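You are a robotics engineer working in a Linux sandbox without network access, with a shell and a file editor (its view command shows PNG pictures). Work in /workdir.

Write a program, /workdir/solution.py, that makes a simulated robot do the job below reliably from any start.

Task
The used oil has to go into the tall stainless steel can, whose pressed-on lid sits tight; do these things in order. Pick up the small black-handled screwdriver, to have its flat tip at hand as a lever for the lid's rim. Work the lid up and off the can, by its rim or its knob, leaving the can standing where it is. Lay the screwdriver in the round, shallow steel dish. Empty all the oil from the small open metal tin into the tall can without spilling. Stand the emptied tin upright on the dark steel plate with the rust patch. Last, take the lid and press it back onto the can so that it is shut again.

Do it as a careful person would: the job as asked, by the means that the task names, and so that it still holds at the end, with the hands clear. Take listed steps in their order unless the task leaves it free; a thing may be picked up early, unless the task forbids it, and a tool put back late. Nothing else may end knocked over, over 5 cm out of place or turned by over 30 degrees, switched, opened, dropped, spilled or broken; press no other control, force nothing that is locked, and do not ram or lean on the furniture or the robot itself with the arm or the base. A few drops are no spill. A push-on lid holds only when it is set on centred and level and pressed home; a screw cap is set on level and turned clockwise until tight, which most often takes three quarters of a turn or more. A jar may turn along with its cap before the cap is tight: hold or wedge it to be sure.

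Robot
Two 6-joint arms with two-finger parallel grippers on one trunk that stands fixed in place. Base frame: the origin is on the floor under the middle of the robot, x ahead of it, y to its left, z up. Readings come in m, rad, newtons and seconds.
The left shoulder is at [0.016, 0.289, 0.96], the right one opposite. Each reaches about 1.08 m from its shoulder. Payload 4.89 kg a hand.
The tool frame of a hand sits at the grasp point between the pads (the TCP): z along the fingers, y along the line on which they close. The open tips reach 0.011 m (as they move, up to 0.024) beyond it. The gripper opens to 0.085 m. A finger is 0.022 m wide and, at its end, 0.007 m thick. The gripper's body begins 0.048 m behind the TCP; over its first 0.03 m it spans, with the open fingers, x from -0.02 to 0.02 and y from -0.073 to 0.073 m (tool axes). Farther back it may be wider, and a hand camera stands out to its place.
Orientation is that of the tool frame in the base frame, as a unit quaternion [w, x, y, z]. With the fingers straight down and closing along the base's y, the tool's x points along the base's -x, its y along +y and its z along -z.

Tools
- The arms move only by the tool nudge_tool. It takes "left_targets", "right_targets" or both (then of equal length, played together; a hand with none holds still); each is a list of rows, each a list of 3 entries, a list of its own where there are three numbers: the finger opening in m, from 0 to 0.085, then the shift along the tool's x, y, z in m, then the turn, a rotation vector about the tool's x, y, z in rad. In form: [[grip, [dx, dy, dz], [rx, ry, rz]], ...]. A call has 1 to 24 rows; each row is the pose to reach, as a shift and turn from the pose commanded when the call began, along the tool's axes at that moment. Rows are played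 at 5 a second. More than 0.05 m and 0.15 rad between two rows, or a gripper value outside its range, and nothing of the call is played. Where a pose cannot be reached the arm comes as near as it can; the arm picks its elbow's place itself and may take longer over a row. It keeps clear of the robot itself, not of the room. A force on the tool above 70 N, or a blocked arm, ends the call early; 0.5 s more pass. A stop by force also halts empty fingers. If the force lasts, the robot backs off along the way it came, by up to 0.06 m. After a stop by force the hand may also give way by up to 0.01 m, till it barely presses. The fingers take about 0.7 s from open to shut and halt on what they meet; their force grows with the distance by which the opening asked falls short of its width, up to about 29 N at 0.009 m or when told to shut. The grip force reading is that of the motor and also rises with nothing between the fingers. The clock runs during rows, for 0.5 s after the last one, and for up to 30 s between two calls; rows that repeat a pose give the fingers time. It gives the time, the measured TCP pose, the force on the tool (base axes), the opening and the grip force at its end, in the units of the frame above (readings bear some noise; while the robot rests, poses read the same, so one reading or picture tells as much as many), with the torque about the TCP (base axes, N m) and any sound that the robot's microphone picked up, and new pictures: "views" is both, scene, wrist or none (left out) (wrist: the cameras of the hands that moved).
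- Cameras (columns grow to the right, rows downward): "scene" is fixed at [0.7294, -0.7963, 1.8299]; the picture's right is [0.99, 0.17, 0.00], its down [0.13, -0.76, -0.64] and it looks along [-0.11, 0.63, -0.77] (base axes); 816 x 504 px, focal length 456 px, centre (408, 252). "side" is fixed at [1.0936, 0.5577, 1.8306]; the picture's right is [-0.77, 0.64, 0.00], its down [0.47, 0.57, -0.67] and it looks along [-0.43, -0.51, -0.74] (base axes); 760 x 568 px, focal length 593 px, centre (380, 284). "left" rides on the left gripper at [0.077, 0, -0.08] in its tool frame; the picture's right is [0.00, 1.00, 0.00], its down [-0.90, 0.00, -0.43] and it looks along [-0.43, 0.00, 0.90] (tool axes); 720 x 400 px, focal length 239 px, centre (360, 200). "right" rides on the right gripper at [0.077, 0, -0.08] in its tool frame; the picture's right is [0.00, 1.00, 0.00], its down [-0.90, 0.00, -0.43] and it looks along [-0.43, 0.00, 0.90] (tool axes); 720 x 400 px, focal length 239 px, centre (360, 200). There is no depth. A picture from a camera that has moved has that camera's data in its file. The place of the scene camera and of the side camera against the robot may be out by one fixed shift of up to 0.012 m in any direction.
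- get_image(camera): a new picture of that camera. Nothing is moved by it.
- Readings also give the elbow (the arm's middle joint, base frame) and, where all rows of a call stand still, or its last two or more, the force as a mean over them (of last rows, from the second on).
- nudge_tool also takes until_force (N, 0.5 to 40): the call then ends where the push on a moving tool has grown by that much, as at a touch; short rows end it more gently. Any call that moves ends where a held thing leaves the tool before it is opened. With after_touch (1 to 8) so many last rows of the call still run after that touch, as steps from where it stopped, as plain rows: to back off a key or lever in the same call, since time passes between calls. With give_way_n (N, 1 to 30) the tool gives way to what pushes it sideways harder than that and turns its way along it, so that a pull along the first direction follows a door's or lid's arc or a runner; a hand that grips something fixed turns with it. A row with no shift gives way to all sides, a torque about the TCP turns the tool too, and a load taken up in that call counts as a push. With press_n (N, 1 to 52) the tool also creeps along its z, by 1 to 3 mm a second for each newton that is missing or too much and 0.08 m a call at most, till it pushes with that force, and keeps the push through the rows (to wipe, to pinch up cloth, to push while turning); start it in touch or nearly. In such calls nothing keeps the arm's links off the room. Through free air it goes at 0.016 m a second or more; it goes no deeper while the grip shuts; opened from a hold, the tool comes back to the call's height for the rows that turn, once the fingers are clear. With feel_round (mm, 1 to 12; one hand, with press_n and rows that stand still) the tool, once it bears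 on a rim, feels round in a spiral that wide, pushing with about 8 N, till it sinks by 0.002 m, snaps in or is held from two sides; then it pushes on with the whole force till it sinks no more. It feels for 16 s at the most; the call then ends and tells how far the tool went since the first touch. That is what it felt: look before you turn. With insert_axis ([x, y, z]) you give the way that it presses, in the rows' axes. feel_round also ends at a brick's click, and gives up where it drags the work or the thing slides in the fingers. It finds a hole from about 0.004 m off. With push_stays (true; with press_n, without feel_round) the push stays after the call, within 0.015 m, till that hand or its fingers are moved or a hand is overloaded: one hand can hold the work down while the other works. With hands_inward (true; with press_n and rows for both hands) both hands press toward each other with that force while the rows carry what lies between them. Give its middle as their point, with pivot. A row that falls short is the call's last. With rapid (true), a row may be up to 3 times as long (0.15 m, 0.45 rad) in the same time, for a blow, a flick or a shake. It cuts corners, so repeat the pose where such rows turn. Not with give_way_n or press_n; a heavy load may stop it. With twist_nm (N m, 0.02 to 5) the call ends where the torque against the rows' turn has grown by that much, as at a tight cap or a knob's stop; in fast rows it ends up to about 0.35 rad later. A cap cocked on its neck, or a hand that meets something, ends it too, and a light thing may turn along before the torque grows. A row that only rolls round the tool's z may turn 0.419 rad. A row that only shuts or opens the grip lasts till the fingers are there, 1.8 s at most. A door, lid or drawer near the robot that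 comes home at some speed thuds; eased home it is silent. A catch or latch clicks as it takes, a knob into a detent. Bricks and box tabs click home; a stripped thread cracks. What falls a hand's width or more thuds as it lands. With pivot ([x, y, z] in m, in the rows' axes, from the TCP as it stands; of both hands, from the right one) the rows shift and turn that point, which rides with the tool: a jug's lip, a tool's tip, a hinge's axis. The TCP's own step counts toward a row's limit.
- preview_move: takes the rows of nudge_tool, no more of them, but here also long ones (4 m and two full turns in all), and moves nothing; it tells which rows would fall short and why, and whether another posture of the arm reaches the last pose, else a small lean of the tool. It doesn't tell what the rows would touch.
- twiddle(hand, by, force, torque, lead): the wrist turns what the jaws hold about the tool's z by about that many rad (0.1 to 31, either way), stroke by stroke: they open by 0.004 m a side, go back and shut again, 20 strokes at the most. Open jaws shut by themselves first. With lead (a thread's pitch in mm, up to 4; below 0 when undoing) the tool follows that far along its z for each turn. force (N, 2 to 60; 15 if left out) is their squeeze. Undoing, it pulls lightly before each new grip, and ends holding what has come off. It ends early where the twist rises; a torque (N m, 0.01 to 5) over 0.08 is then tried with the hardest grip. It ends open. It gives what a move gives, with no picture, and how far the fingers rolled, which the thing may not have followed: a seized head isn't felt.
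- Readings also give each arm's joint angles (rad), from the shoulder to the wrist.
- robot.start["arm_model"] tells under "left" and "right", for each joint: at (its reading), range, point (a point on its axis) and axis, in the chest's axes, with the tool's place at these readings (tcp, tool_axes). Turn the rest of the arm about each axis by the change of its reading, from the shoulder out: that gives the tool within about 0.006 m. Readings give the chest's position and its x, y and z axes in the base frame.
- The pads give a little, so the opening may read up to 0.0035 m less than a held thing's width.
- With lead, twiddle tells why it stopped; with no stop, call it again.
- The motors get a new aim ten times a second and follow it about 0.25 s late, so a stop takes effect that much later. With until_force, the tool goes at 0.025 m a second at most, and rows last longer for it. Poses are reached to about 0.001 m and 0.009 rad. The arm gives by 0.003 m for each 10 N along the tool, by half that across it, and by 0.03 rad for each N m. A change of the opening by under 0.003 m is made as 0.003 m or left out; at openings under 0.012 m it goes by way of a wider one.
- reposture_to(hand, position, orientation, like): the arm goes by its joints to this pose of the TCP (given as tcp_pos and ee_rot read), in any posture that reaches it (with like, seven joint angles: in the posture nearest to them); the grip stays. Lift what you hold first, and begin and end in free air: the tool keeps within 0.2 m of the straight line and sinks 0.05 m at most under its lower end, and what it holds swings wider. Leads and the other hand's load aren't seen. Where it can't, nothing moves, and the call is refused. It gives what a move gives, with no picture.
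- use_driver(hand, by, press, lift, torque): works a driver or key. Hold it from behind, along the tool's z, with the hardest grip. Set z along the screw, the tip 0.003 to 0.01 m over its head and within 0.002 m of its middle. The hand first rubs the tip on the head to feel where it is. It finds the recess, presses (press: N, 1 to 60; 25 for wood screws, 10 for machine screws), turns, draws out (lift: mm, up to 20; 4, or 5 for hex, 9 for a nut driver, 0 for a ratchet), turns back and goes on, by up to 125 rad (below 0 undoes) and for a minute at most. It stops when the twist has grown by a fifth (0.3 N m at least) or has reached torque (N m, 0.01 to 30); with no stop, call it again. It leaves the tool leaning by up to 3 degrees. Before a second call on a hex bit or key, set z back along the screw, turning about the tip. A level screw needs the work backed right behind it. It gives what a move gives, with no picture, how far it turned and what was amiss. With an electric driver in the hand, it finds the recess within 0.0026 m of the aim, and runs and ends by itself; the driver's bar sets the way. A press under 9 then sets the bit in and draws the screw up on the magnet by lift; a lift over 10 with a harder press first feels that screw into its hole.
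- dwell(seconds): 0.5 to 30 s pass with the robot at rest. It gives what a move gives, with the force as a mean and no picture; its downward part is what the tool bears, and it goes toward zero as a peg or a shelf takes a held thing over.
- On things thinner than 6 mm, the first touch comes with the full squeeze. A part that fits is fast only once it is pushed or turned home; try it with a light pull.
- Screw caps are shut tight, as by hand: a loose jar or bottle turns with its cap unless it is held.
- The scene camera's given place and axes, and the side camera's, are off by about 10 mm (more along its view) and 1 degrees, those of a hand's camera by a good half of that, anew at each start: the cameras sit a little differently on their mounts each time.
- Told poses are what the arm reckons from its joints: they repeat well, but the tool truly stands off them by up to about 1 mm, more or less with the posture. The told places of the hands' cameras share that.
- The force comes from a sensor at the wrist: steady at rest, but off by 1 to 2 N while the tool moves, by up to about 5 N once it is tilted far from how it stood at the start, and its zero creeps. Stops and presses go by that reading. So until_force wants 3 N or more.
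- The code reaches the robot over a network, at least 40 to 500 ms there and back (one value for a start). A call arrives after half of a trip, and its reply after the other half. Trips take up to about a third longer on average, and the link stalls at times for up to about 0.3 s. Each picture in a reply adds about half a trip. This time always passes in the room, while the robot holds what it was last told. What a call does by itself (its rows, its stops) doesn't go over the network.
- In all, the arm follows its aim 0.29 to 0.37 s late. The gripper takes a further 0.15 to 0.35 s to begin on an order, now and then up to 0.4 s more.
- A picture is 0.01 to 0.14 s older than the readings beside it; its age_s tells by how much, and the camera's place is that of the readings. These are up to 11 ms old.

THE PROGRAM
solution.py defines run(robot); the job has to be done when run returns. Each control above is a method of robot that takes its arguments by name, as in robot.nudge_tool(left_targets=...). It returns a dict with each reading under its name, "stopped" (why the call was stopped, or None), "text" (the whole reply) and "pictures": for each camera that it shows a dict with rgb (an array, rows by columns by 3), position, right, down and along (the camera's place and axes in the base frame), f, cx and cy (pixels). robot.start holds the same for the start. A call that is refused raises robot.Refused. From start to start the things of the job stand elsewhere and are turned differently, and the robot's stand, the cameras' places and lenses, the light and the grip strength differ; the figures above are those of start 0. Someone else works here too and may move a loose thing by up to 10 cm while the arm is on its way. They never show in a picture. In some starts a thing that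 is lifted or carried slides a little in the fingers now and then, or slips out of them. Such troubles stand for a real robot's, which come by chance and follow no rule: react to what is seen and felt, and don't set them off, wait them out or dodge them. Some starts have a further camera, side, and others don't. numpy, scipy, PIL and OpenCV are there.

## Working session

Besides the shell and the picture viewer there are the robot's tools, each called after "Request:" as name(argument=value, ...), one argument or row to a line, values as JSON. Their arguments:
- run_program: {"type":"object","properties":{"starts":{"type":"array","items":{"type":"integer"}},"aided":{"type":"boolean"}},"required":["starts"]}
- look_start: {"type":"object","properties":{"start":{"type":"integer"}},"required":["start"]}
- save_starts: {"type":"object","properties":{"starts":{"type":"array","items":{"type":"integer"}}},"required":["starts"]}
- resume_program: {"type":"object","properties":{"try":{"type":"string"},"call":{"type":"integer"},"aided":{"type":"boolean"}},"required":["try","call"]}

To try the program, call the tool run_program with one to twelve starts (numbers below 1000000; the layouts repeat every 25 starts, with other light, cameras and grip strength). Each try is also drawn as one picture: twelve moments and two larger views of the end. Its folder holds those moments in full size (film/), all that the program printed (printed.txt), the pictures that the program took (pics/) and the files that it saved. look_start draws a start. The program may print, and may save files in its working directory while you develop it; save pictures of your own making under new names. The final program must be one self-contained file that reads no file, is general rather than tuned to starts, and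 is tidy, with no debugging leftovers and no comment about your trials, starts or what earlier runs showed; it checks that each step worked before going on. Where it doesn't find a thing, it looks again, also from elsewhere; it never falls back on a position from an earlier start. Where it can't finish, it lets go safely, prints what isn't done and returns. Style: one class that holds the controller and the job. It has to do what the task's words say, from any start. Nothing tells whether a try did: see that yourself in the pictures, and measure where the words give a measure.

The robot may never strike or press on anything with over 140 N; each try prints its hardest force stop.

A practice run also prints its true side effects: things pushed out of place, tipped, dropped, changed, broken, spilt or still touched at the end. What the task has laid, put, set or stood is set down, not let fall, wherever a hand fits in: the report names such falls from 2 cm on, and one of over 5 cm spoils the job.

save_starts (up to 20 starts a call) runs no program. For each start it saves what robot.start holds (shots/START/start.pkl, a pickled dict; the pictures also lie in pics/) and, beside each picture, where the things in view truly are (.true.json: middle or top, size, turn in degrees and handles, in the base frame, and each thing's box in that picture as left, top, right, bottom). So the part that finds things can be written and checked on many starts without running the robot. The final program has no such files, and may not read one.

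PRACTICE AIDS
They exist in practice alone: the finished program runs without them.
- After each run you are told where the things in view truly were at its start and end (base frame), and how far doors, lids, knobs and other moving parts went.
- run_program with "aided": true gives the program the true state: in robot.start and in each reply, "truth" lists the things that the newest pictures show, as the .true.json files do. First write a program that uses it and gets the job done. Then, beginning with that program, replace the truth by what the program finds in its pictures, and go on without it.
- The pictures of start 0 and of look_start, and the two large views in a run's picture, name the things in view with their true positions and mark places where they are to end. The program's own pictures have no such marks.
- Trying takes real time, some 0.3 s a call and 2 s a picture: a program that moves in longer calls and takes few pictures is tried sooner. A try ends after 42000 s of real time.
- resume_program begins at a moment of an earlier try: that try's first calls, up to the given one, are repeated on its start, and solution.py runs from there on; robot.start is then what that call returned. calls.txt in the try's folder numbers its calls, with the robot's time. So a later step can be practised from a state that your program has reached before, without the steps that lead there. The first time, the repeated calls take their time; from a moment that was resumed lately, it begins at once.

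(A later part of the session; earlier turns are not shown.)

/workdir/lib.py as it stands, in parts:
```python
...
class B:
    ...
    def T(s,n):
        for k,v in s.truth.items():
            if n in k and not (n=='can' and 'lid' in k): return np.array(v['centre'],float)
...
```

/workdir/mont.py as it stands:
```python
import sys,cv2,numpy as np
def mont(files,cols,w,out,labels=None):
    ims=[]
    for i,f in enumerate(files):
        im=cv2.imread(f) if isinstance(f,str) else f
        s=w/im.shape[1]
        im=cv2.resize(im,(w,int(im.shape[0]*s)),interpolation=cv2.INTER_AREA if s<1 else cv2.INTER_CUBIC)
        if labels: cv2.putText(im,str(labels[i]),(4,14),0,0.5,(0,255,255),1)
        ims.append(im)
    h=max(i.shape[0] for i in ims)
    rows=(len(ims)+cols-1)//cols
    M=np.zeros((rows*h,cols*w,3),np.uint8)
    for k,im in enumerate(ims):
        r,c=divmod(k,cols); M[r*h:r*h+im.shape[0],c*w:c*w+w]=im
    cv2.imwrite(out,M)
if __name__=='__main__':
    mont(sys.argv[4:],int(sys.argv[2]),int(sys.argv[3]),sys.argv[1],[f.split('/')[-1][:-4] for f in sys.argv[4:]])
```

View /workdir/v/a.png

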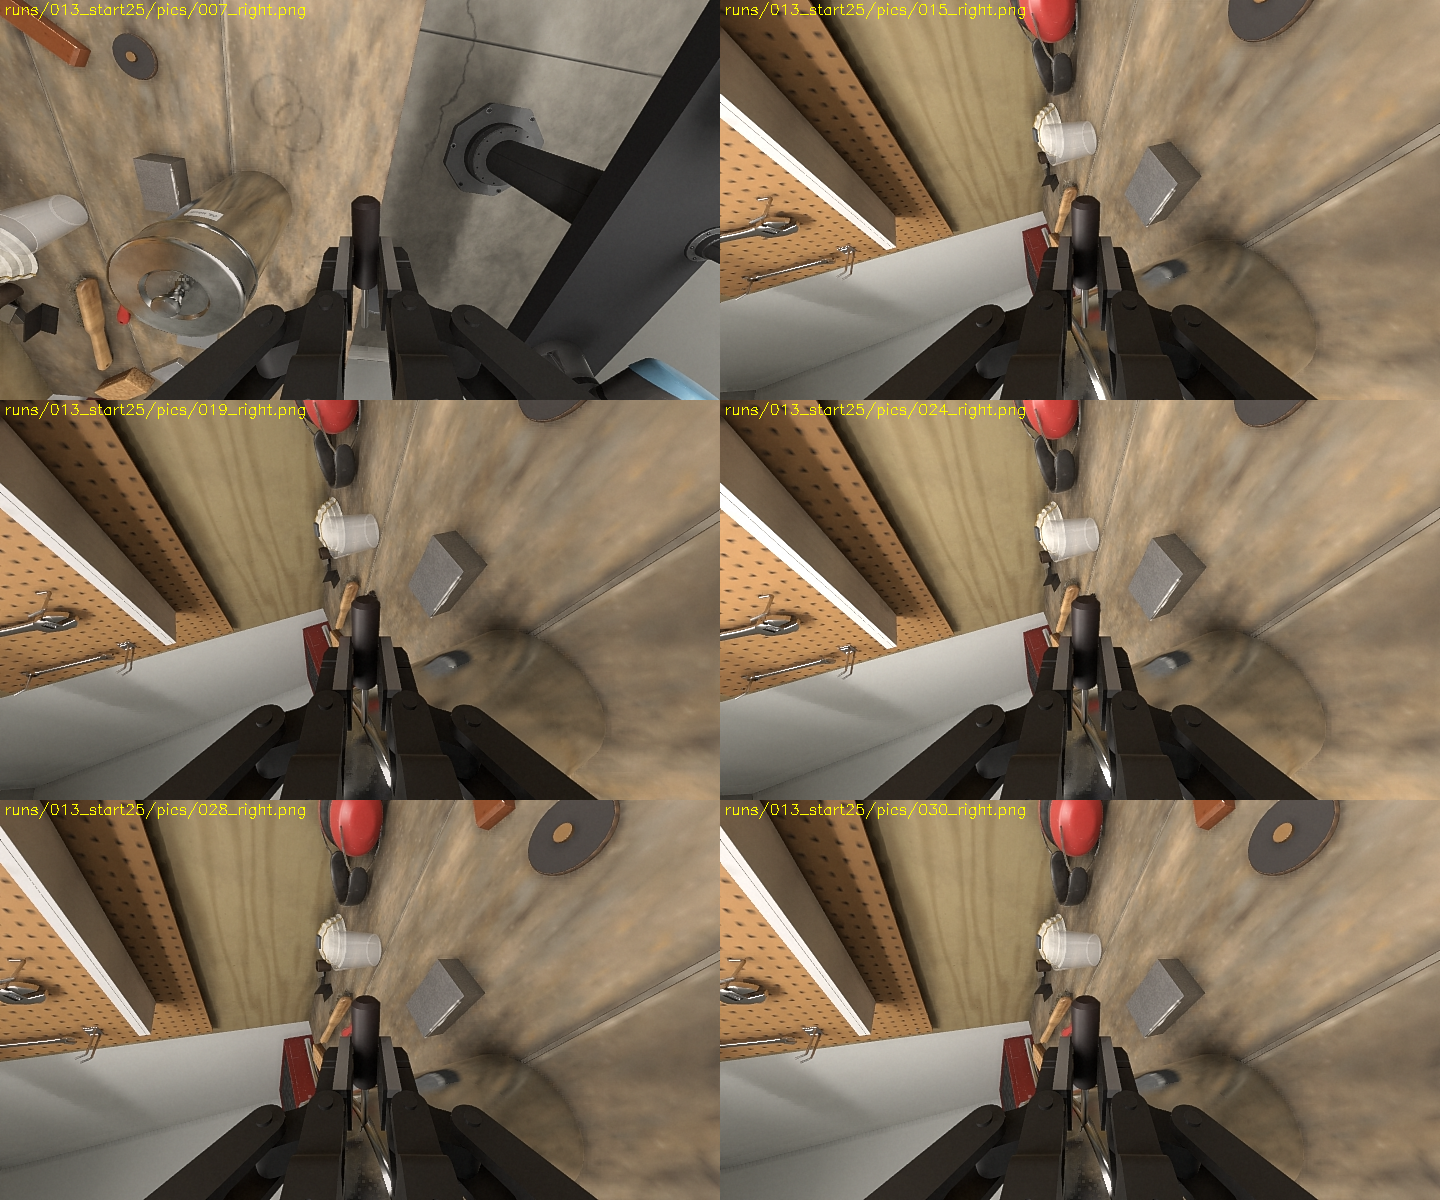

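```bash
cd /workdir && cat > lay.py <<'EOF'
import json,glob,numpy as np
def truth(s):
    th={}
    for f in glob.glob(f'/workdir/shots/{s}/pics/*.true.json'):
        for t in json.load(open(f))['things']: th[t['name']]=t
    return th
def get(th,n):
    for k,v in th.items():
        if n in k and not (n=='can' and 'lid' in k): return v
if __name__=='__main__':
  for s in range(25):
    th=truth(s); 
    if s+25<40:
        th2=truth(s+25)
    o=[]
    for n in('can','screwdriver','dish','oil tin','rusty'):
        t=get(th,n)
        o.append('%s %s'%(n[:3],'(%.3f %.3f %4d)'%(t['centre'][0],t['centre'][1],t['yaw']) if t else '   ---             '))
    sd=get(th,'screwdriver'); c=np.array(get(th,'can')['centre'][:2])
    if sd:
        p=np.array(sd['centre'][:2]); u=np.array([np.cos(np.radians(sd['yaw'])),np.sin(np.radians(sd['yaw']))]); g=p-0.008*u
        o.append('tcp %.3f camH %.3f camT %.3f'%(np.linalg.norm(g-c),np.linalg.norm(g-0.077*u-c),np.linalg.norm(g+0.077*u-c)))
    print('%2d'%s,*o)
EOF
python lay.py; python - <<'EOF'
import cv2,glob,json
from mont import mont
ims=[]
for f in ['runs/013_start25/pics/016_scene.png','runs/012_start25/pics/016_side.png']:
    ims.append(cv2.imread(f))
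mont(ims,1,1400,'v/a.png')
EOF
```

```text
 0 can (0.851 0.011   83) scr (0.696 -0.101   99) dis (0.757 -0.436 -166) oil (0.725 0.203 -106) rus (0.752 0.380   12) tcp 0.195 camH 0.242 camT 0.171
 1 can (0.689 0.021    3) scr (0.633 -0.141  -12) dis (0.799 -0.501    0) oil (0.579 0.173  166) rus (0.599 0.387  -73) tcp 0.173 camH 0.200 camT 0.177
 2 can (0.804 0.100   -8) scr (0.764 -0.205  144) dis (0.749 -0.534 -166) oil (0.727 0.278  -26) rus (0.817 0.539   74) tcp 0.312 camH 0.356 camT 0.281
 3 can (0.710 0.010 -106) scr (0.610 -0.340   40) dis (0.621 -0.497 -121) oil (0.621 0.227   53) rus (0.683 0.390   27) tcp 0.371 camH 0.437 camT 0.309
 4 can (0.706 0.235 -139) scr (0.664 -0.060 -173) dis (0.699 -0.345  125) oil (0.617 0.039   22) rus (0.651 0.422 -146) tcp 0.296 camH 0.288 camT 0.323
 5 can (0.649 -0.092   47) scr (0.578 -0.289  -85) dis (0.686 -0.280   81) oil (0.674 0.133   49) rus (0.624 0.413   42) tcp 0.202 camH 0.137 camT 0.274
 6 can (0.733 0.110  -11) scr (0.642 -0.138  151) dis (0.765 -0.448   25) oil (0.694 0.376   27) rus (0.657 0.560   87) tcp 0.266 camH 0.290 camT 0.263
 7 can (0.743 -0.019 -138) scr (0.680 -0.138   20) dis (0.702 -0.391   45) oil (0.758 0.187  -89) rus (0.711 0.383  172) tcp 0.141 camH 0.206 camT 0.095
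 8 can (0.794 0.124   20) scr (0.658 -0.043  125) dis (0.651 -0.238  152) oil (0.605 0.040   -1) rus (0.700 0.447   45) tcp 0.218 camH 0.252 camT 0.207
 9 can (0.799 0.018  170) scr (0.742 -0.104  -16) dis (0.779 -0.432 -120) oil (0.733 0.192  -17) rus (0.754 0.520  -66) tcp 0.136 camH 0.170 camT 0.141
10 can (0.796 0.160   10) scr (0.740 -0.075   57) dis (0.730 -0.347   80) oil (0.644 0.247   32) rus (0.815 0.513  -74) tcp 0.249 camH 0.323 camT 0.178
11 can (0.736 -0.017   35) scr (0.701 -0.187  -60) dis (0.744 -0.345   11) oil (0.696 0.154  155) rus (0.749 0.507  -95) tcp 0.168 camH 0.124 camT 0.230
12 can (0.790 -0.003  -72) scr (0.695 -0.218 -162) dis (0.759 -0.519  -48) oil (0.709 0.207 -169) rus (0.687 0.549   20) tcp 0.230 camH 0.189 camT 0.286
13 can (0.774 -0.010  -78) scr (0.698 -0.159  -95) dis (0.693 -0.343 -156) oil (0.647 0.195   64) rus (0.703 0.503   49) tcp 0.160 camH 0.094 camT 0.233
14 can (0.884 0.038  175) scr (0.719 -0.207   97) dis (0.757 -0.433  139) oil (0.720 0.074   96) rus (0.811 0.405  -41) tcp 0.301 camH 0.364 camT 0.247
15 can (0.779 -0.039  138) scr (0.741 -0.317 -142) dis (0.725 -0.534  114) oil (0.647 0.178   96) rus (0.768 0.328   22) tcp 0.275 camH 0.228 camT 0.334
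16 can (0.720 0.070   97) scr (0.684 -0.093   41) dis (0.728 -0.388  -32) oil (0.587 0.318  152) rus (0.609 0.523   51) tcp 0.173 camH 0.241 camT 0.119
17 can (0.768 -0.029   -2) scr (0.718 -0.194  -36) dis (0.718 -0.378  -38) oil (0.593 0.006  120) rus (0.672 0.283 -121) tcp 0.170 camH 0.165 camT 0.206
18 can (0.759 0.044 -136) scr (0.727 -0.240  -60) dis (0.693 -0.472   91) oil (0.612 0.069 -157) rus (0.701 0.337    8) tcp 0.279 camH 0.223 camT 0.344
19 can (0.751 0.034   83) scr (0.701 -0.125  -35) dis (0.776 -0.362   78) oil (0.817 0.271  -15) rus (0.731 0.574   77) tcp 0.164 camH 0.163 camT 0.199
20 can (0.775 0.071   65) scr (0.701 -0.106  -29) dis (0.773 -0.248  -26) oil (0.748 0.211   70) rus (0.783 0.361   84) tcp 0.191 camH 0.201 camT 0.211
21 can (0.810 0.115  100) scr (0.730 -0.107  168) dis (0.817 -0.452  104) oil (0.715 0.241  -66) rus (0.843 0.368  -71) tcp 0.235 camH 0.240 camT 0.255
22 can (0.816 -0.134   76) scr (0.699 -0.319  138) dis (0.713 -0.461   84) oil (0.633 0.100 -111) rus (0.770 0.338  170) tcp 0.220 camH 0.248 camT 0.218
23 can (0.791 -0.005   83) scr (0.634 -0.241  -31) dis (0.808 -0.503  132) oil (0.642 0.067 -153) rus (0.739 0.320 -160) tcp 0.284 camH 0.300 camT 0.289
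24 can (0.804 0.091   78) scr (0.648 -0.086  116) dis (0.620 -0.516   86) oil (0.602 0.088  156) rus (0.604 0.451   57) tcp 0.239 camH 0.280 camT 0.219
```

View /workdir/v/a.png

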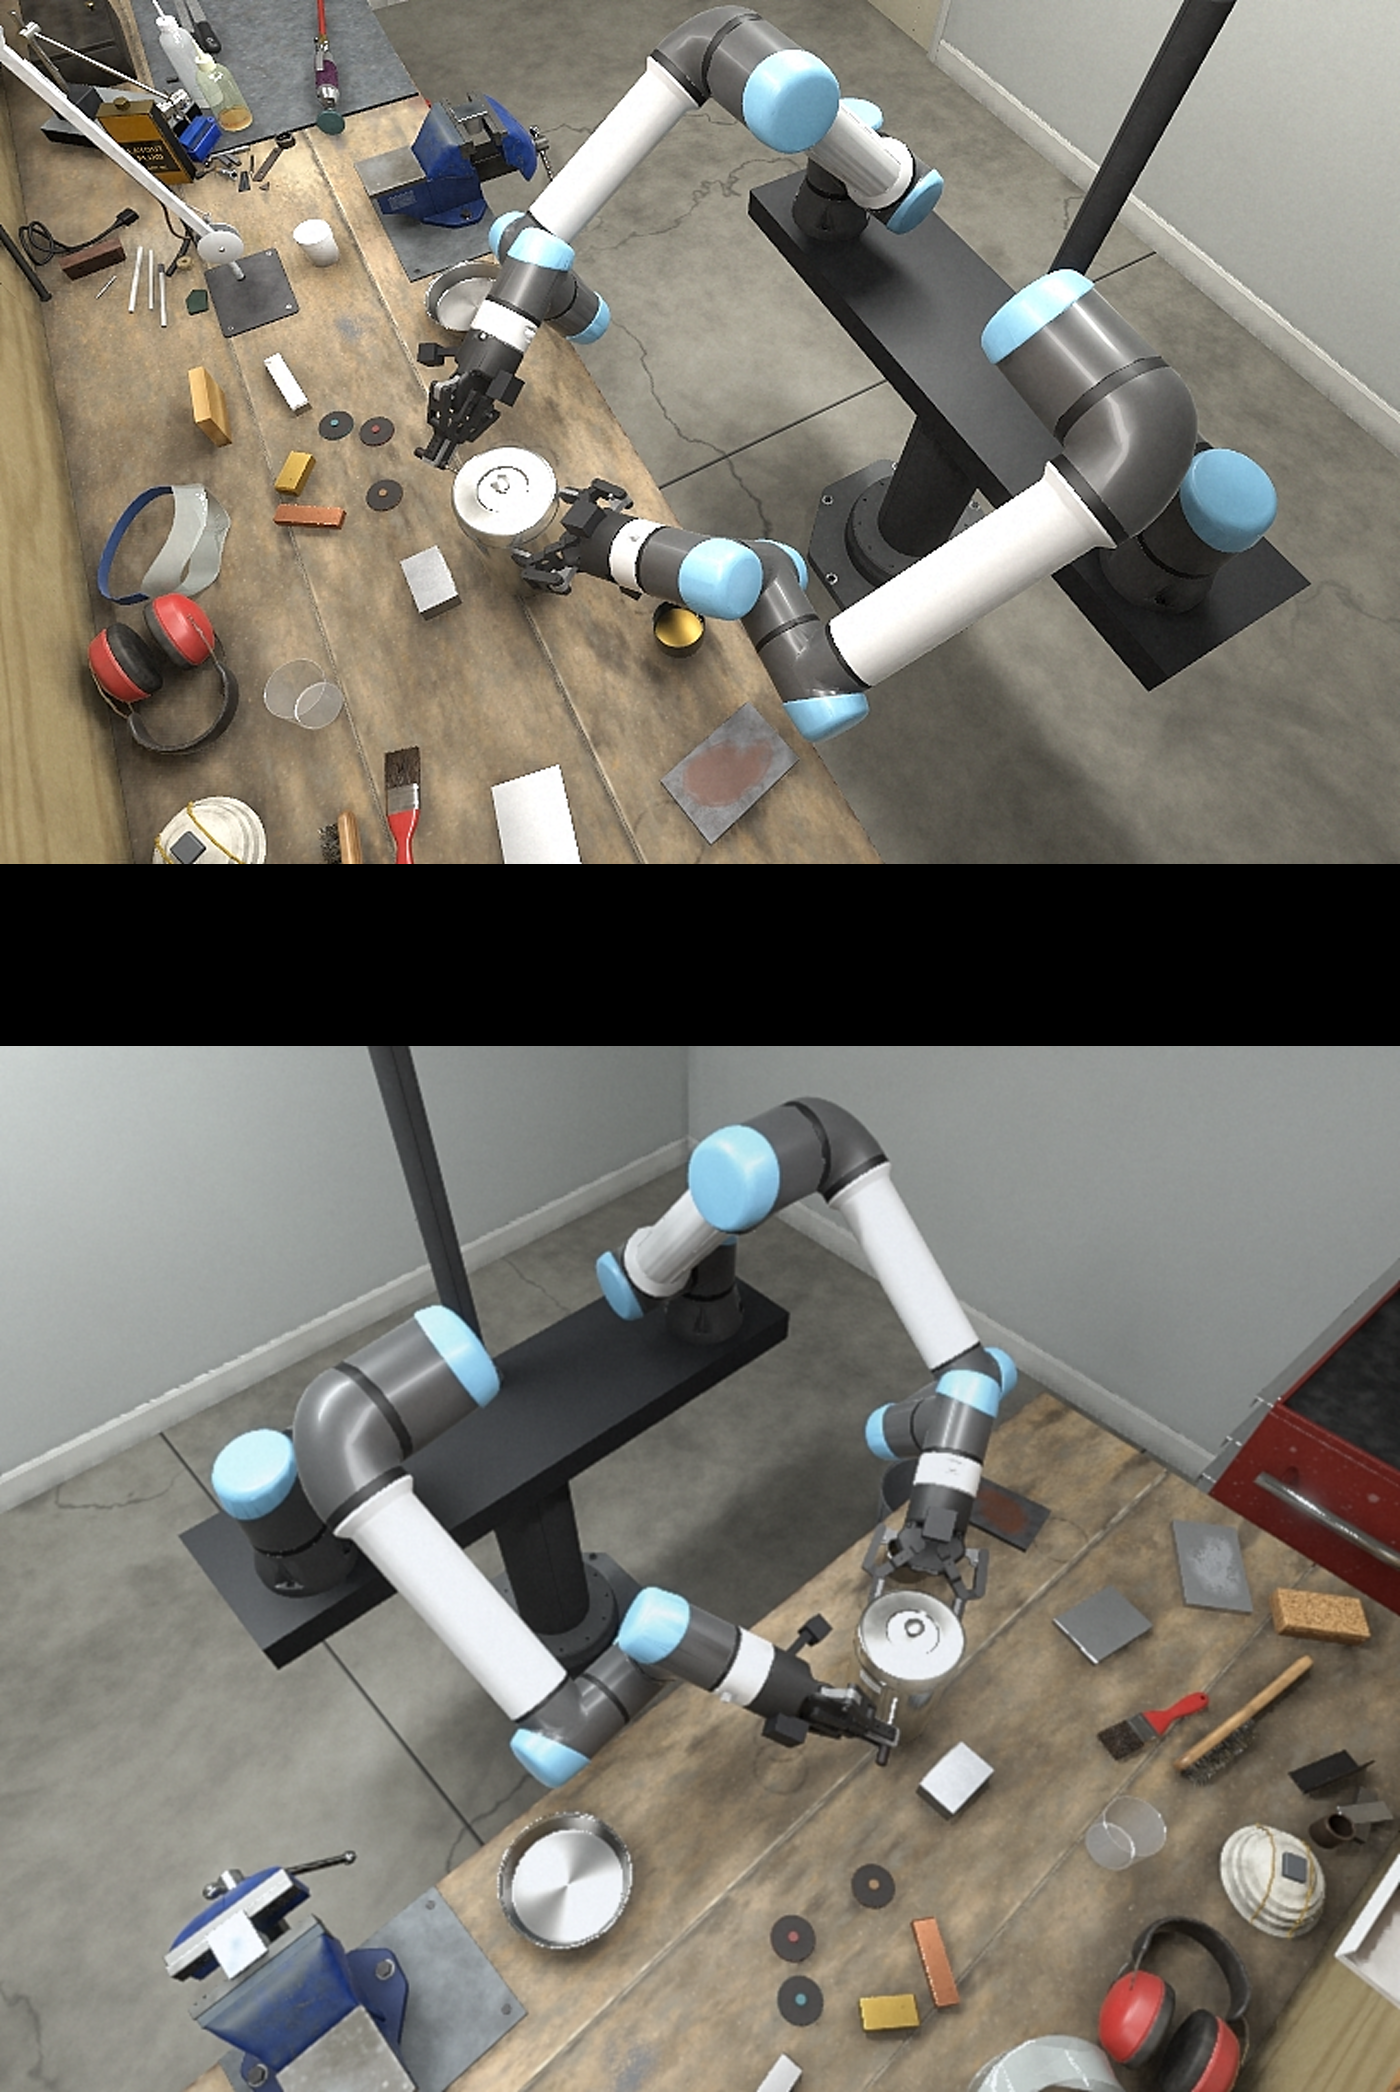

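```bash
cd /workdir && python kin.py && python - <<'EOF'
import pickle,numpy as np,json
from lay import *
d=pickle.load(open('shots/0/start.pkl','rb'))
print([k for k in d]); print(d['arm_model'].keys()); print(d['arm_model']['left']); print(d['chest axes'],d['chest position'])
print({k:v for k,v in d['pictures']['left'].items() if k!='rgb'})
th0=truth(0)
for k,v in th0.items(): print(k,v['centre'],v['size'],v['yaw'])
print(get(th0,'oil tin'))
job=('screwdriver','can','dish','oil tin','rusty')
for s in range(40):
    th=truth(s)
    A=[];Bq=[]
    for k in th:
        if k in th0 and not any(j in k for j in job): A.append(th0[k]['centre'][:2]); Bq.append(th[k]['centre'][:2])
    A=np.array(A);Bq=np.array(Bq)
    if len(A)<2: print(s,len(A)); continue
    a=A-A.mean(0);b=Bq-Bq.mean(0)
    ang=np.arctan2((a[:,0]*b[:,1]-a[:,1]*b[:,0]).sum(),(a*b).sum()); R=np.array([[np.cos(ang),-np.sin(ang)],[np.sin(ang),np.cos(ang)]])
    t=Bq.mean(0)-R@A.mean(0); res=np.abs(A@R.T+t-Bq).max()
    print(s,len(A),round(np.degrees(ang),1),t.round(3),res.round(3),[ (R.T@(np.array(get(th,j)['centre'][:2])-t)).round(2).tolist() if get(th,j) else None for j in job])
EOF
```

```text
[[-1.  0.  0.]
 [ 0.  1.  0.]
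 [-0.  0. -1.]] [[-0.707  0.     0.707]
 [ 0.     1.     0.   ]
 [-0.707  0.    -0.707]]
left (array([0.342, 0.183, 1.313]), array([[-1.   , -0.001,  0.   ],
       [-0.001,  1.   ,  0.   ],
       [-0.   ,  0.   , -1.   ]]), array([[ 0.06 ,  0.42 ,  0.96 ],
       [ 0.016,  0.289,  0.96 ],
       [-0.04 ,  0.447,  1.372],
       [ 0.288,  0.335,  1.555],
       [ 0.248,  0.215,  1.555],
       [ 0.342,  0.183,  1.455]]))
0 [-2.96706, 2.96706]
1 [-1.65806, 1.95477]
2 [0.0, 0.0]
3 [0.03491, 2.86234]
4 [-1.15192, 4.76475]
5 [-2.96706, 2.96706]
6 [-3.05433, 3.05433]
right (array([ 0.351, -0.165,  1.313]), array([[-1.   ,  0.001,  0.   ],
       [ 0.001,  1.   ,  0.   ],
       [-0.   ,  0.   , -1.   ]]), array([[ 0.06 , -0.42 ,  0.96 ],
       [ 0.011, -0.291,  0.96 ],
       [-0.023, -0.444,  1.376],
       [ 0.303, -0.32 ,  1.555],
       [ 0.258, -0.201,  1.555],
       [ 0.351, -0.165,  1.455]]))
0 [-2.96706, 2.96706]
1 [-1.65806, 1.95477]
2 [0.0, 0.0]
3 [0.03491, 2.86234]
4 [-1.15192, 4.76475]
5 [-2.96706, 2.96706]
6 [-3.05433, 3.05433]
['stopped', 'text', 'time_s', 'left_tcp_pos', 'left_ee_rot', 'left_ft_force', 'left_wrist_torque', 'left_finger_gap', 'left_grip_force', 'left_joint angles', 'left_elbow', 'right_tcp_pos', 'right_ee_rot', 'right_ft_force', 'right_wrist_torque', 'right_finger_gap', 'right_grip_force', 'right_joint angles', 'right_elbow', 'chest position', 'chest axes', 'pictures', 'arm_model']
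dict_keys(['left', 'right'])
{'at': [0.32638, -0.24557, 0.0, 1.33099, 1.08542, 1.57115, 0.3269], 'range': [[-2.96706, 2.96706], [-1.65806, 1.95477], [0.0, 0.0], [0.03491, 2.86234], [-1.15192, 4.76475], [-2.96706, 2.96706], [-3.05433, 3.05433]], 'point': [[0.06, 0.42, 0.0], [0.0158, 0.2893, 0.0], [0.0158, 0.2893, 0.0], [-0.0401, 0.4465, 0.4122], [0.2883, 0.3353, 0.5952], [0.2476, 0.215, 0.5952], [0.3423, 0.183, 0.4952]], 'axis': [[0.0, 0.0, -1.0], [0.3206, 0.9472, 0.0], [0.0, 0.0, 0.0], [0.3206, 0.9472, 0.0], [-0.3206, -0.9472, 0.0], [0.9472, -0.3206, 0.0001], [-0.0002, -0.0002, 1.0]], 'slides': [False, False, False, False, False, False, False], 'tcp': [0.3424, 0.183, 0.3531], 'tool_axes': [[-1.0, -0.0006, -0.0002], [-0.0006, 1.0, 0.0002], [0.0002, 0.0002, -1.0]]}
[[1.0, -0.0002, 0.0], [0.0002, 1.0, 0.0], [0.0, 0.0, 1.0]] [0.0001, -0.0, 0.96]
{'position': array([0.2648, 0.1833, 1.3923]), 'right': array([-0.    ,  1.    ,  0.0014]), 'down': array([ 9.030e-01, -7.000e-04,  4.296e-01]), 'along': array([ 0.4296,  0.0014, -0.903 ]), 'f': 239.1, 'cx': 360.0, 'cy': 200.0, 'age_s': 0.107}
small screwdriver [0.696, -0.101, 0.886] [0.081, 0.013, 0.013] 99.0
stainless rag can [0.851, 0.011, 0.971] [0.117, 0.117, 0.182] 83.0
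steel parts dish [0.757, -0.436, 0.901] [0.15, 0.146, 0.042] -166.0
open oil tin [0.725, 0.203, 0.901] [0.066, 0.066, 0.042] -106.0
rusty steel plate [0.752, 0.38, 0.885] [0.14, 0.09, 0.01] 12.0
rag can lid [0.851, 0.011, 1.064] [0.126, 0.126, 0.044] 83.0
{'name': 'open oil tin', 'centre': [0.725, 0.203, 0.901], 'size': [0.066, 0.066, 0.042], 'yaw': -106.0, 'tilt': 0, 'foot_top_z': [0.88, 0.922], 'box': [359, 256, 385, 285]}
0 0
1 0
2 0
3 0
4 0
5 0
6 0
7 0
8 0
9 0
10 0
11 0
12 0
13 0
14 0
15 0
16 0
17 0
18 0
19 0
20 0
21 0
22 0
23 0
24 0
25 0
26 0
27 0
28 0
29 0
30 0
31 0
32 0
33 0
34 0
35 0
36 0
37 0
38 0
39 0
```

```bash
cd /workdir && cat > ortho.py <<'EOF'
import pickle,numpy as np,cv2
from mont import mont
def ortho(p,z=0.88,x0=0.45,x1=1.25,y0=-0.85,y1=0.9,res=0.0025):
    xs=np.arange(x1,x0,-res); ys=np.arange(y1,y0,-res)
    X,Y=np.meshgrid(xs,ys,indexing='ij'); P=np.stack([X,Y,np.full_like(X,z)],-1)-p['position']
    d=P@p['along']; u=P@p['right']/d*p['f']+p['cx']; v=P@p['down']/d*p['f']+p['cy']
    return cv2.remap(p['rgb'][...,::-1],u.astype('f4'),v.astype('f4'),cv2.INTER_LINEAR)
if __name__=='__main__':
    ims=[];L=[]
    for s in (0,1,4,5,8,14,17,22):
        d=pickle.load(open(f'shots/{s}/start.pkl','rb'))
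        ims.append(ortho(d['pictures']['side'])); L.append(s)
    mont(ims,2,700,'v/a.png',L)
EOF
python ortho.py
```

```text
(no output)
```

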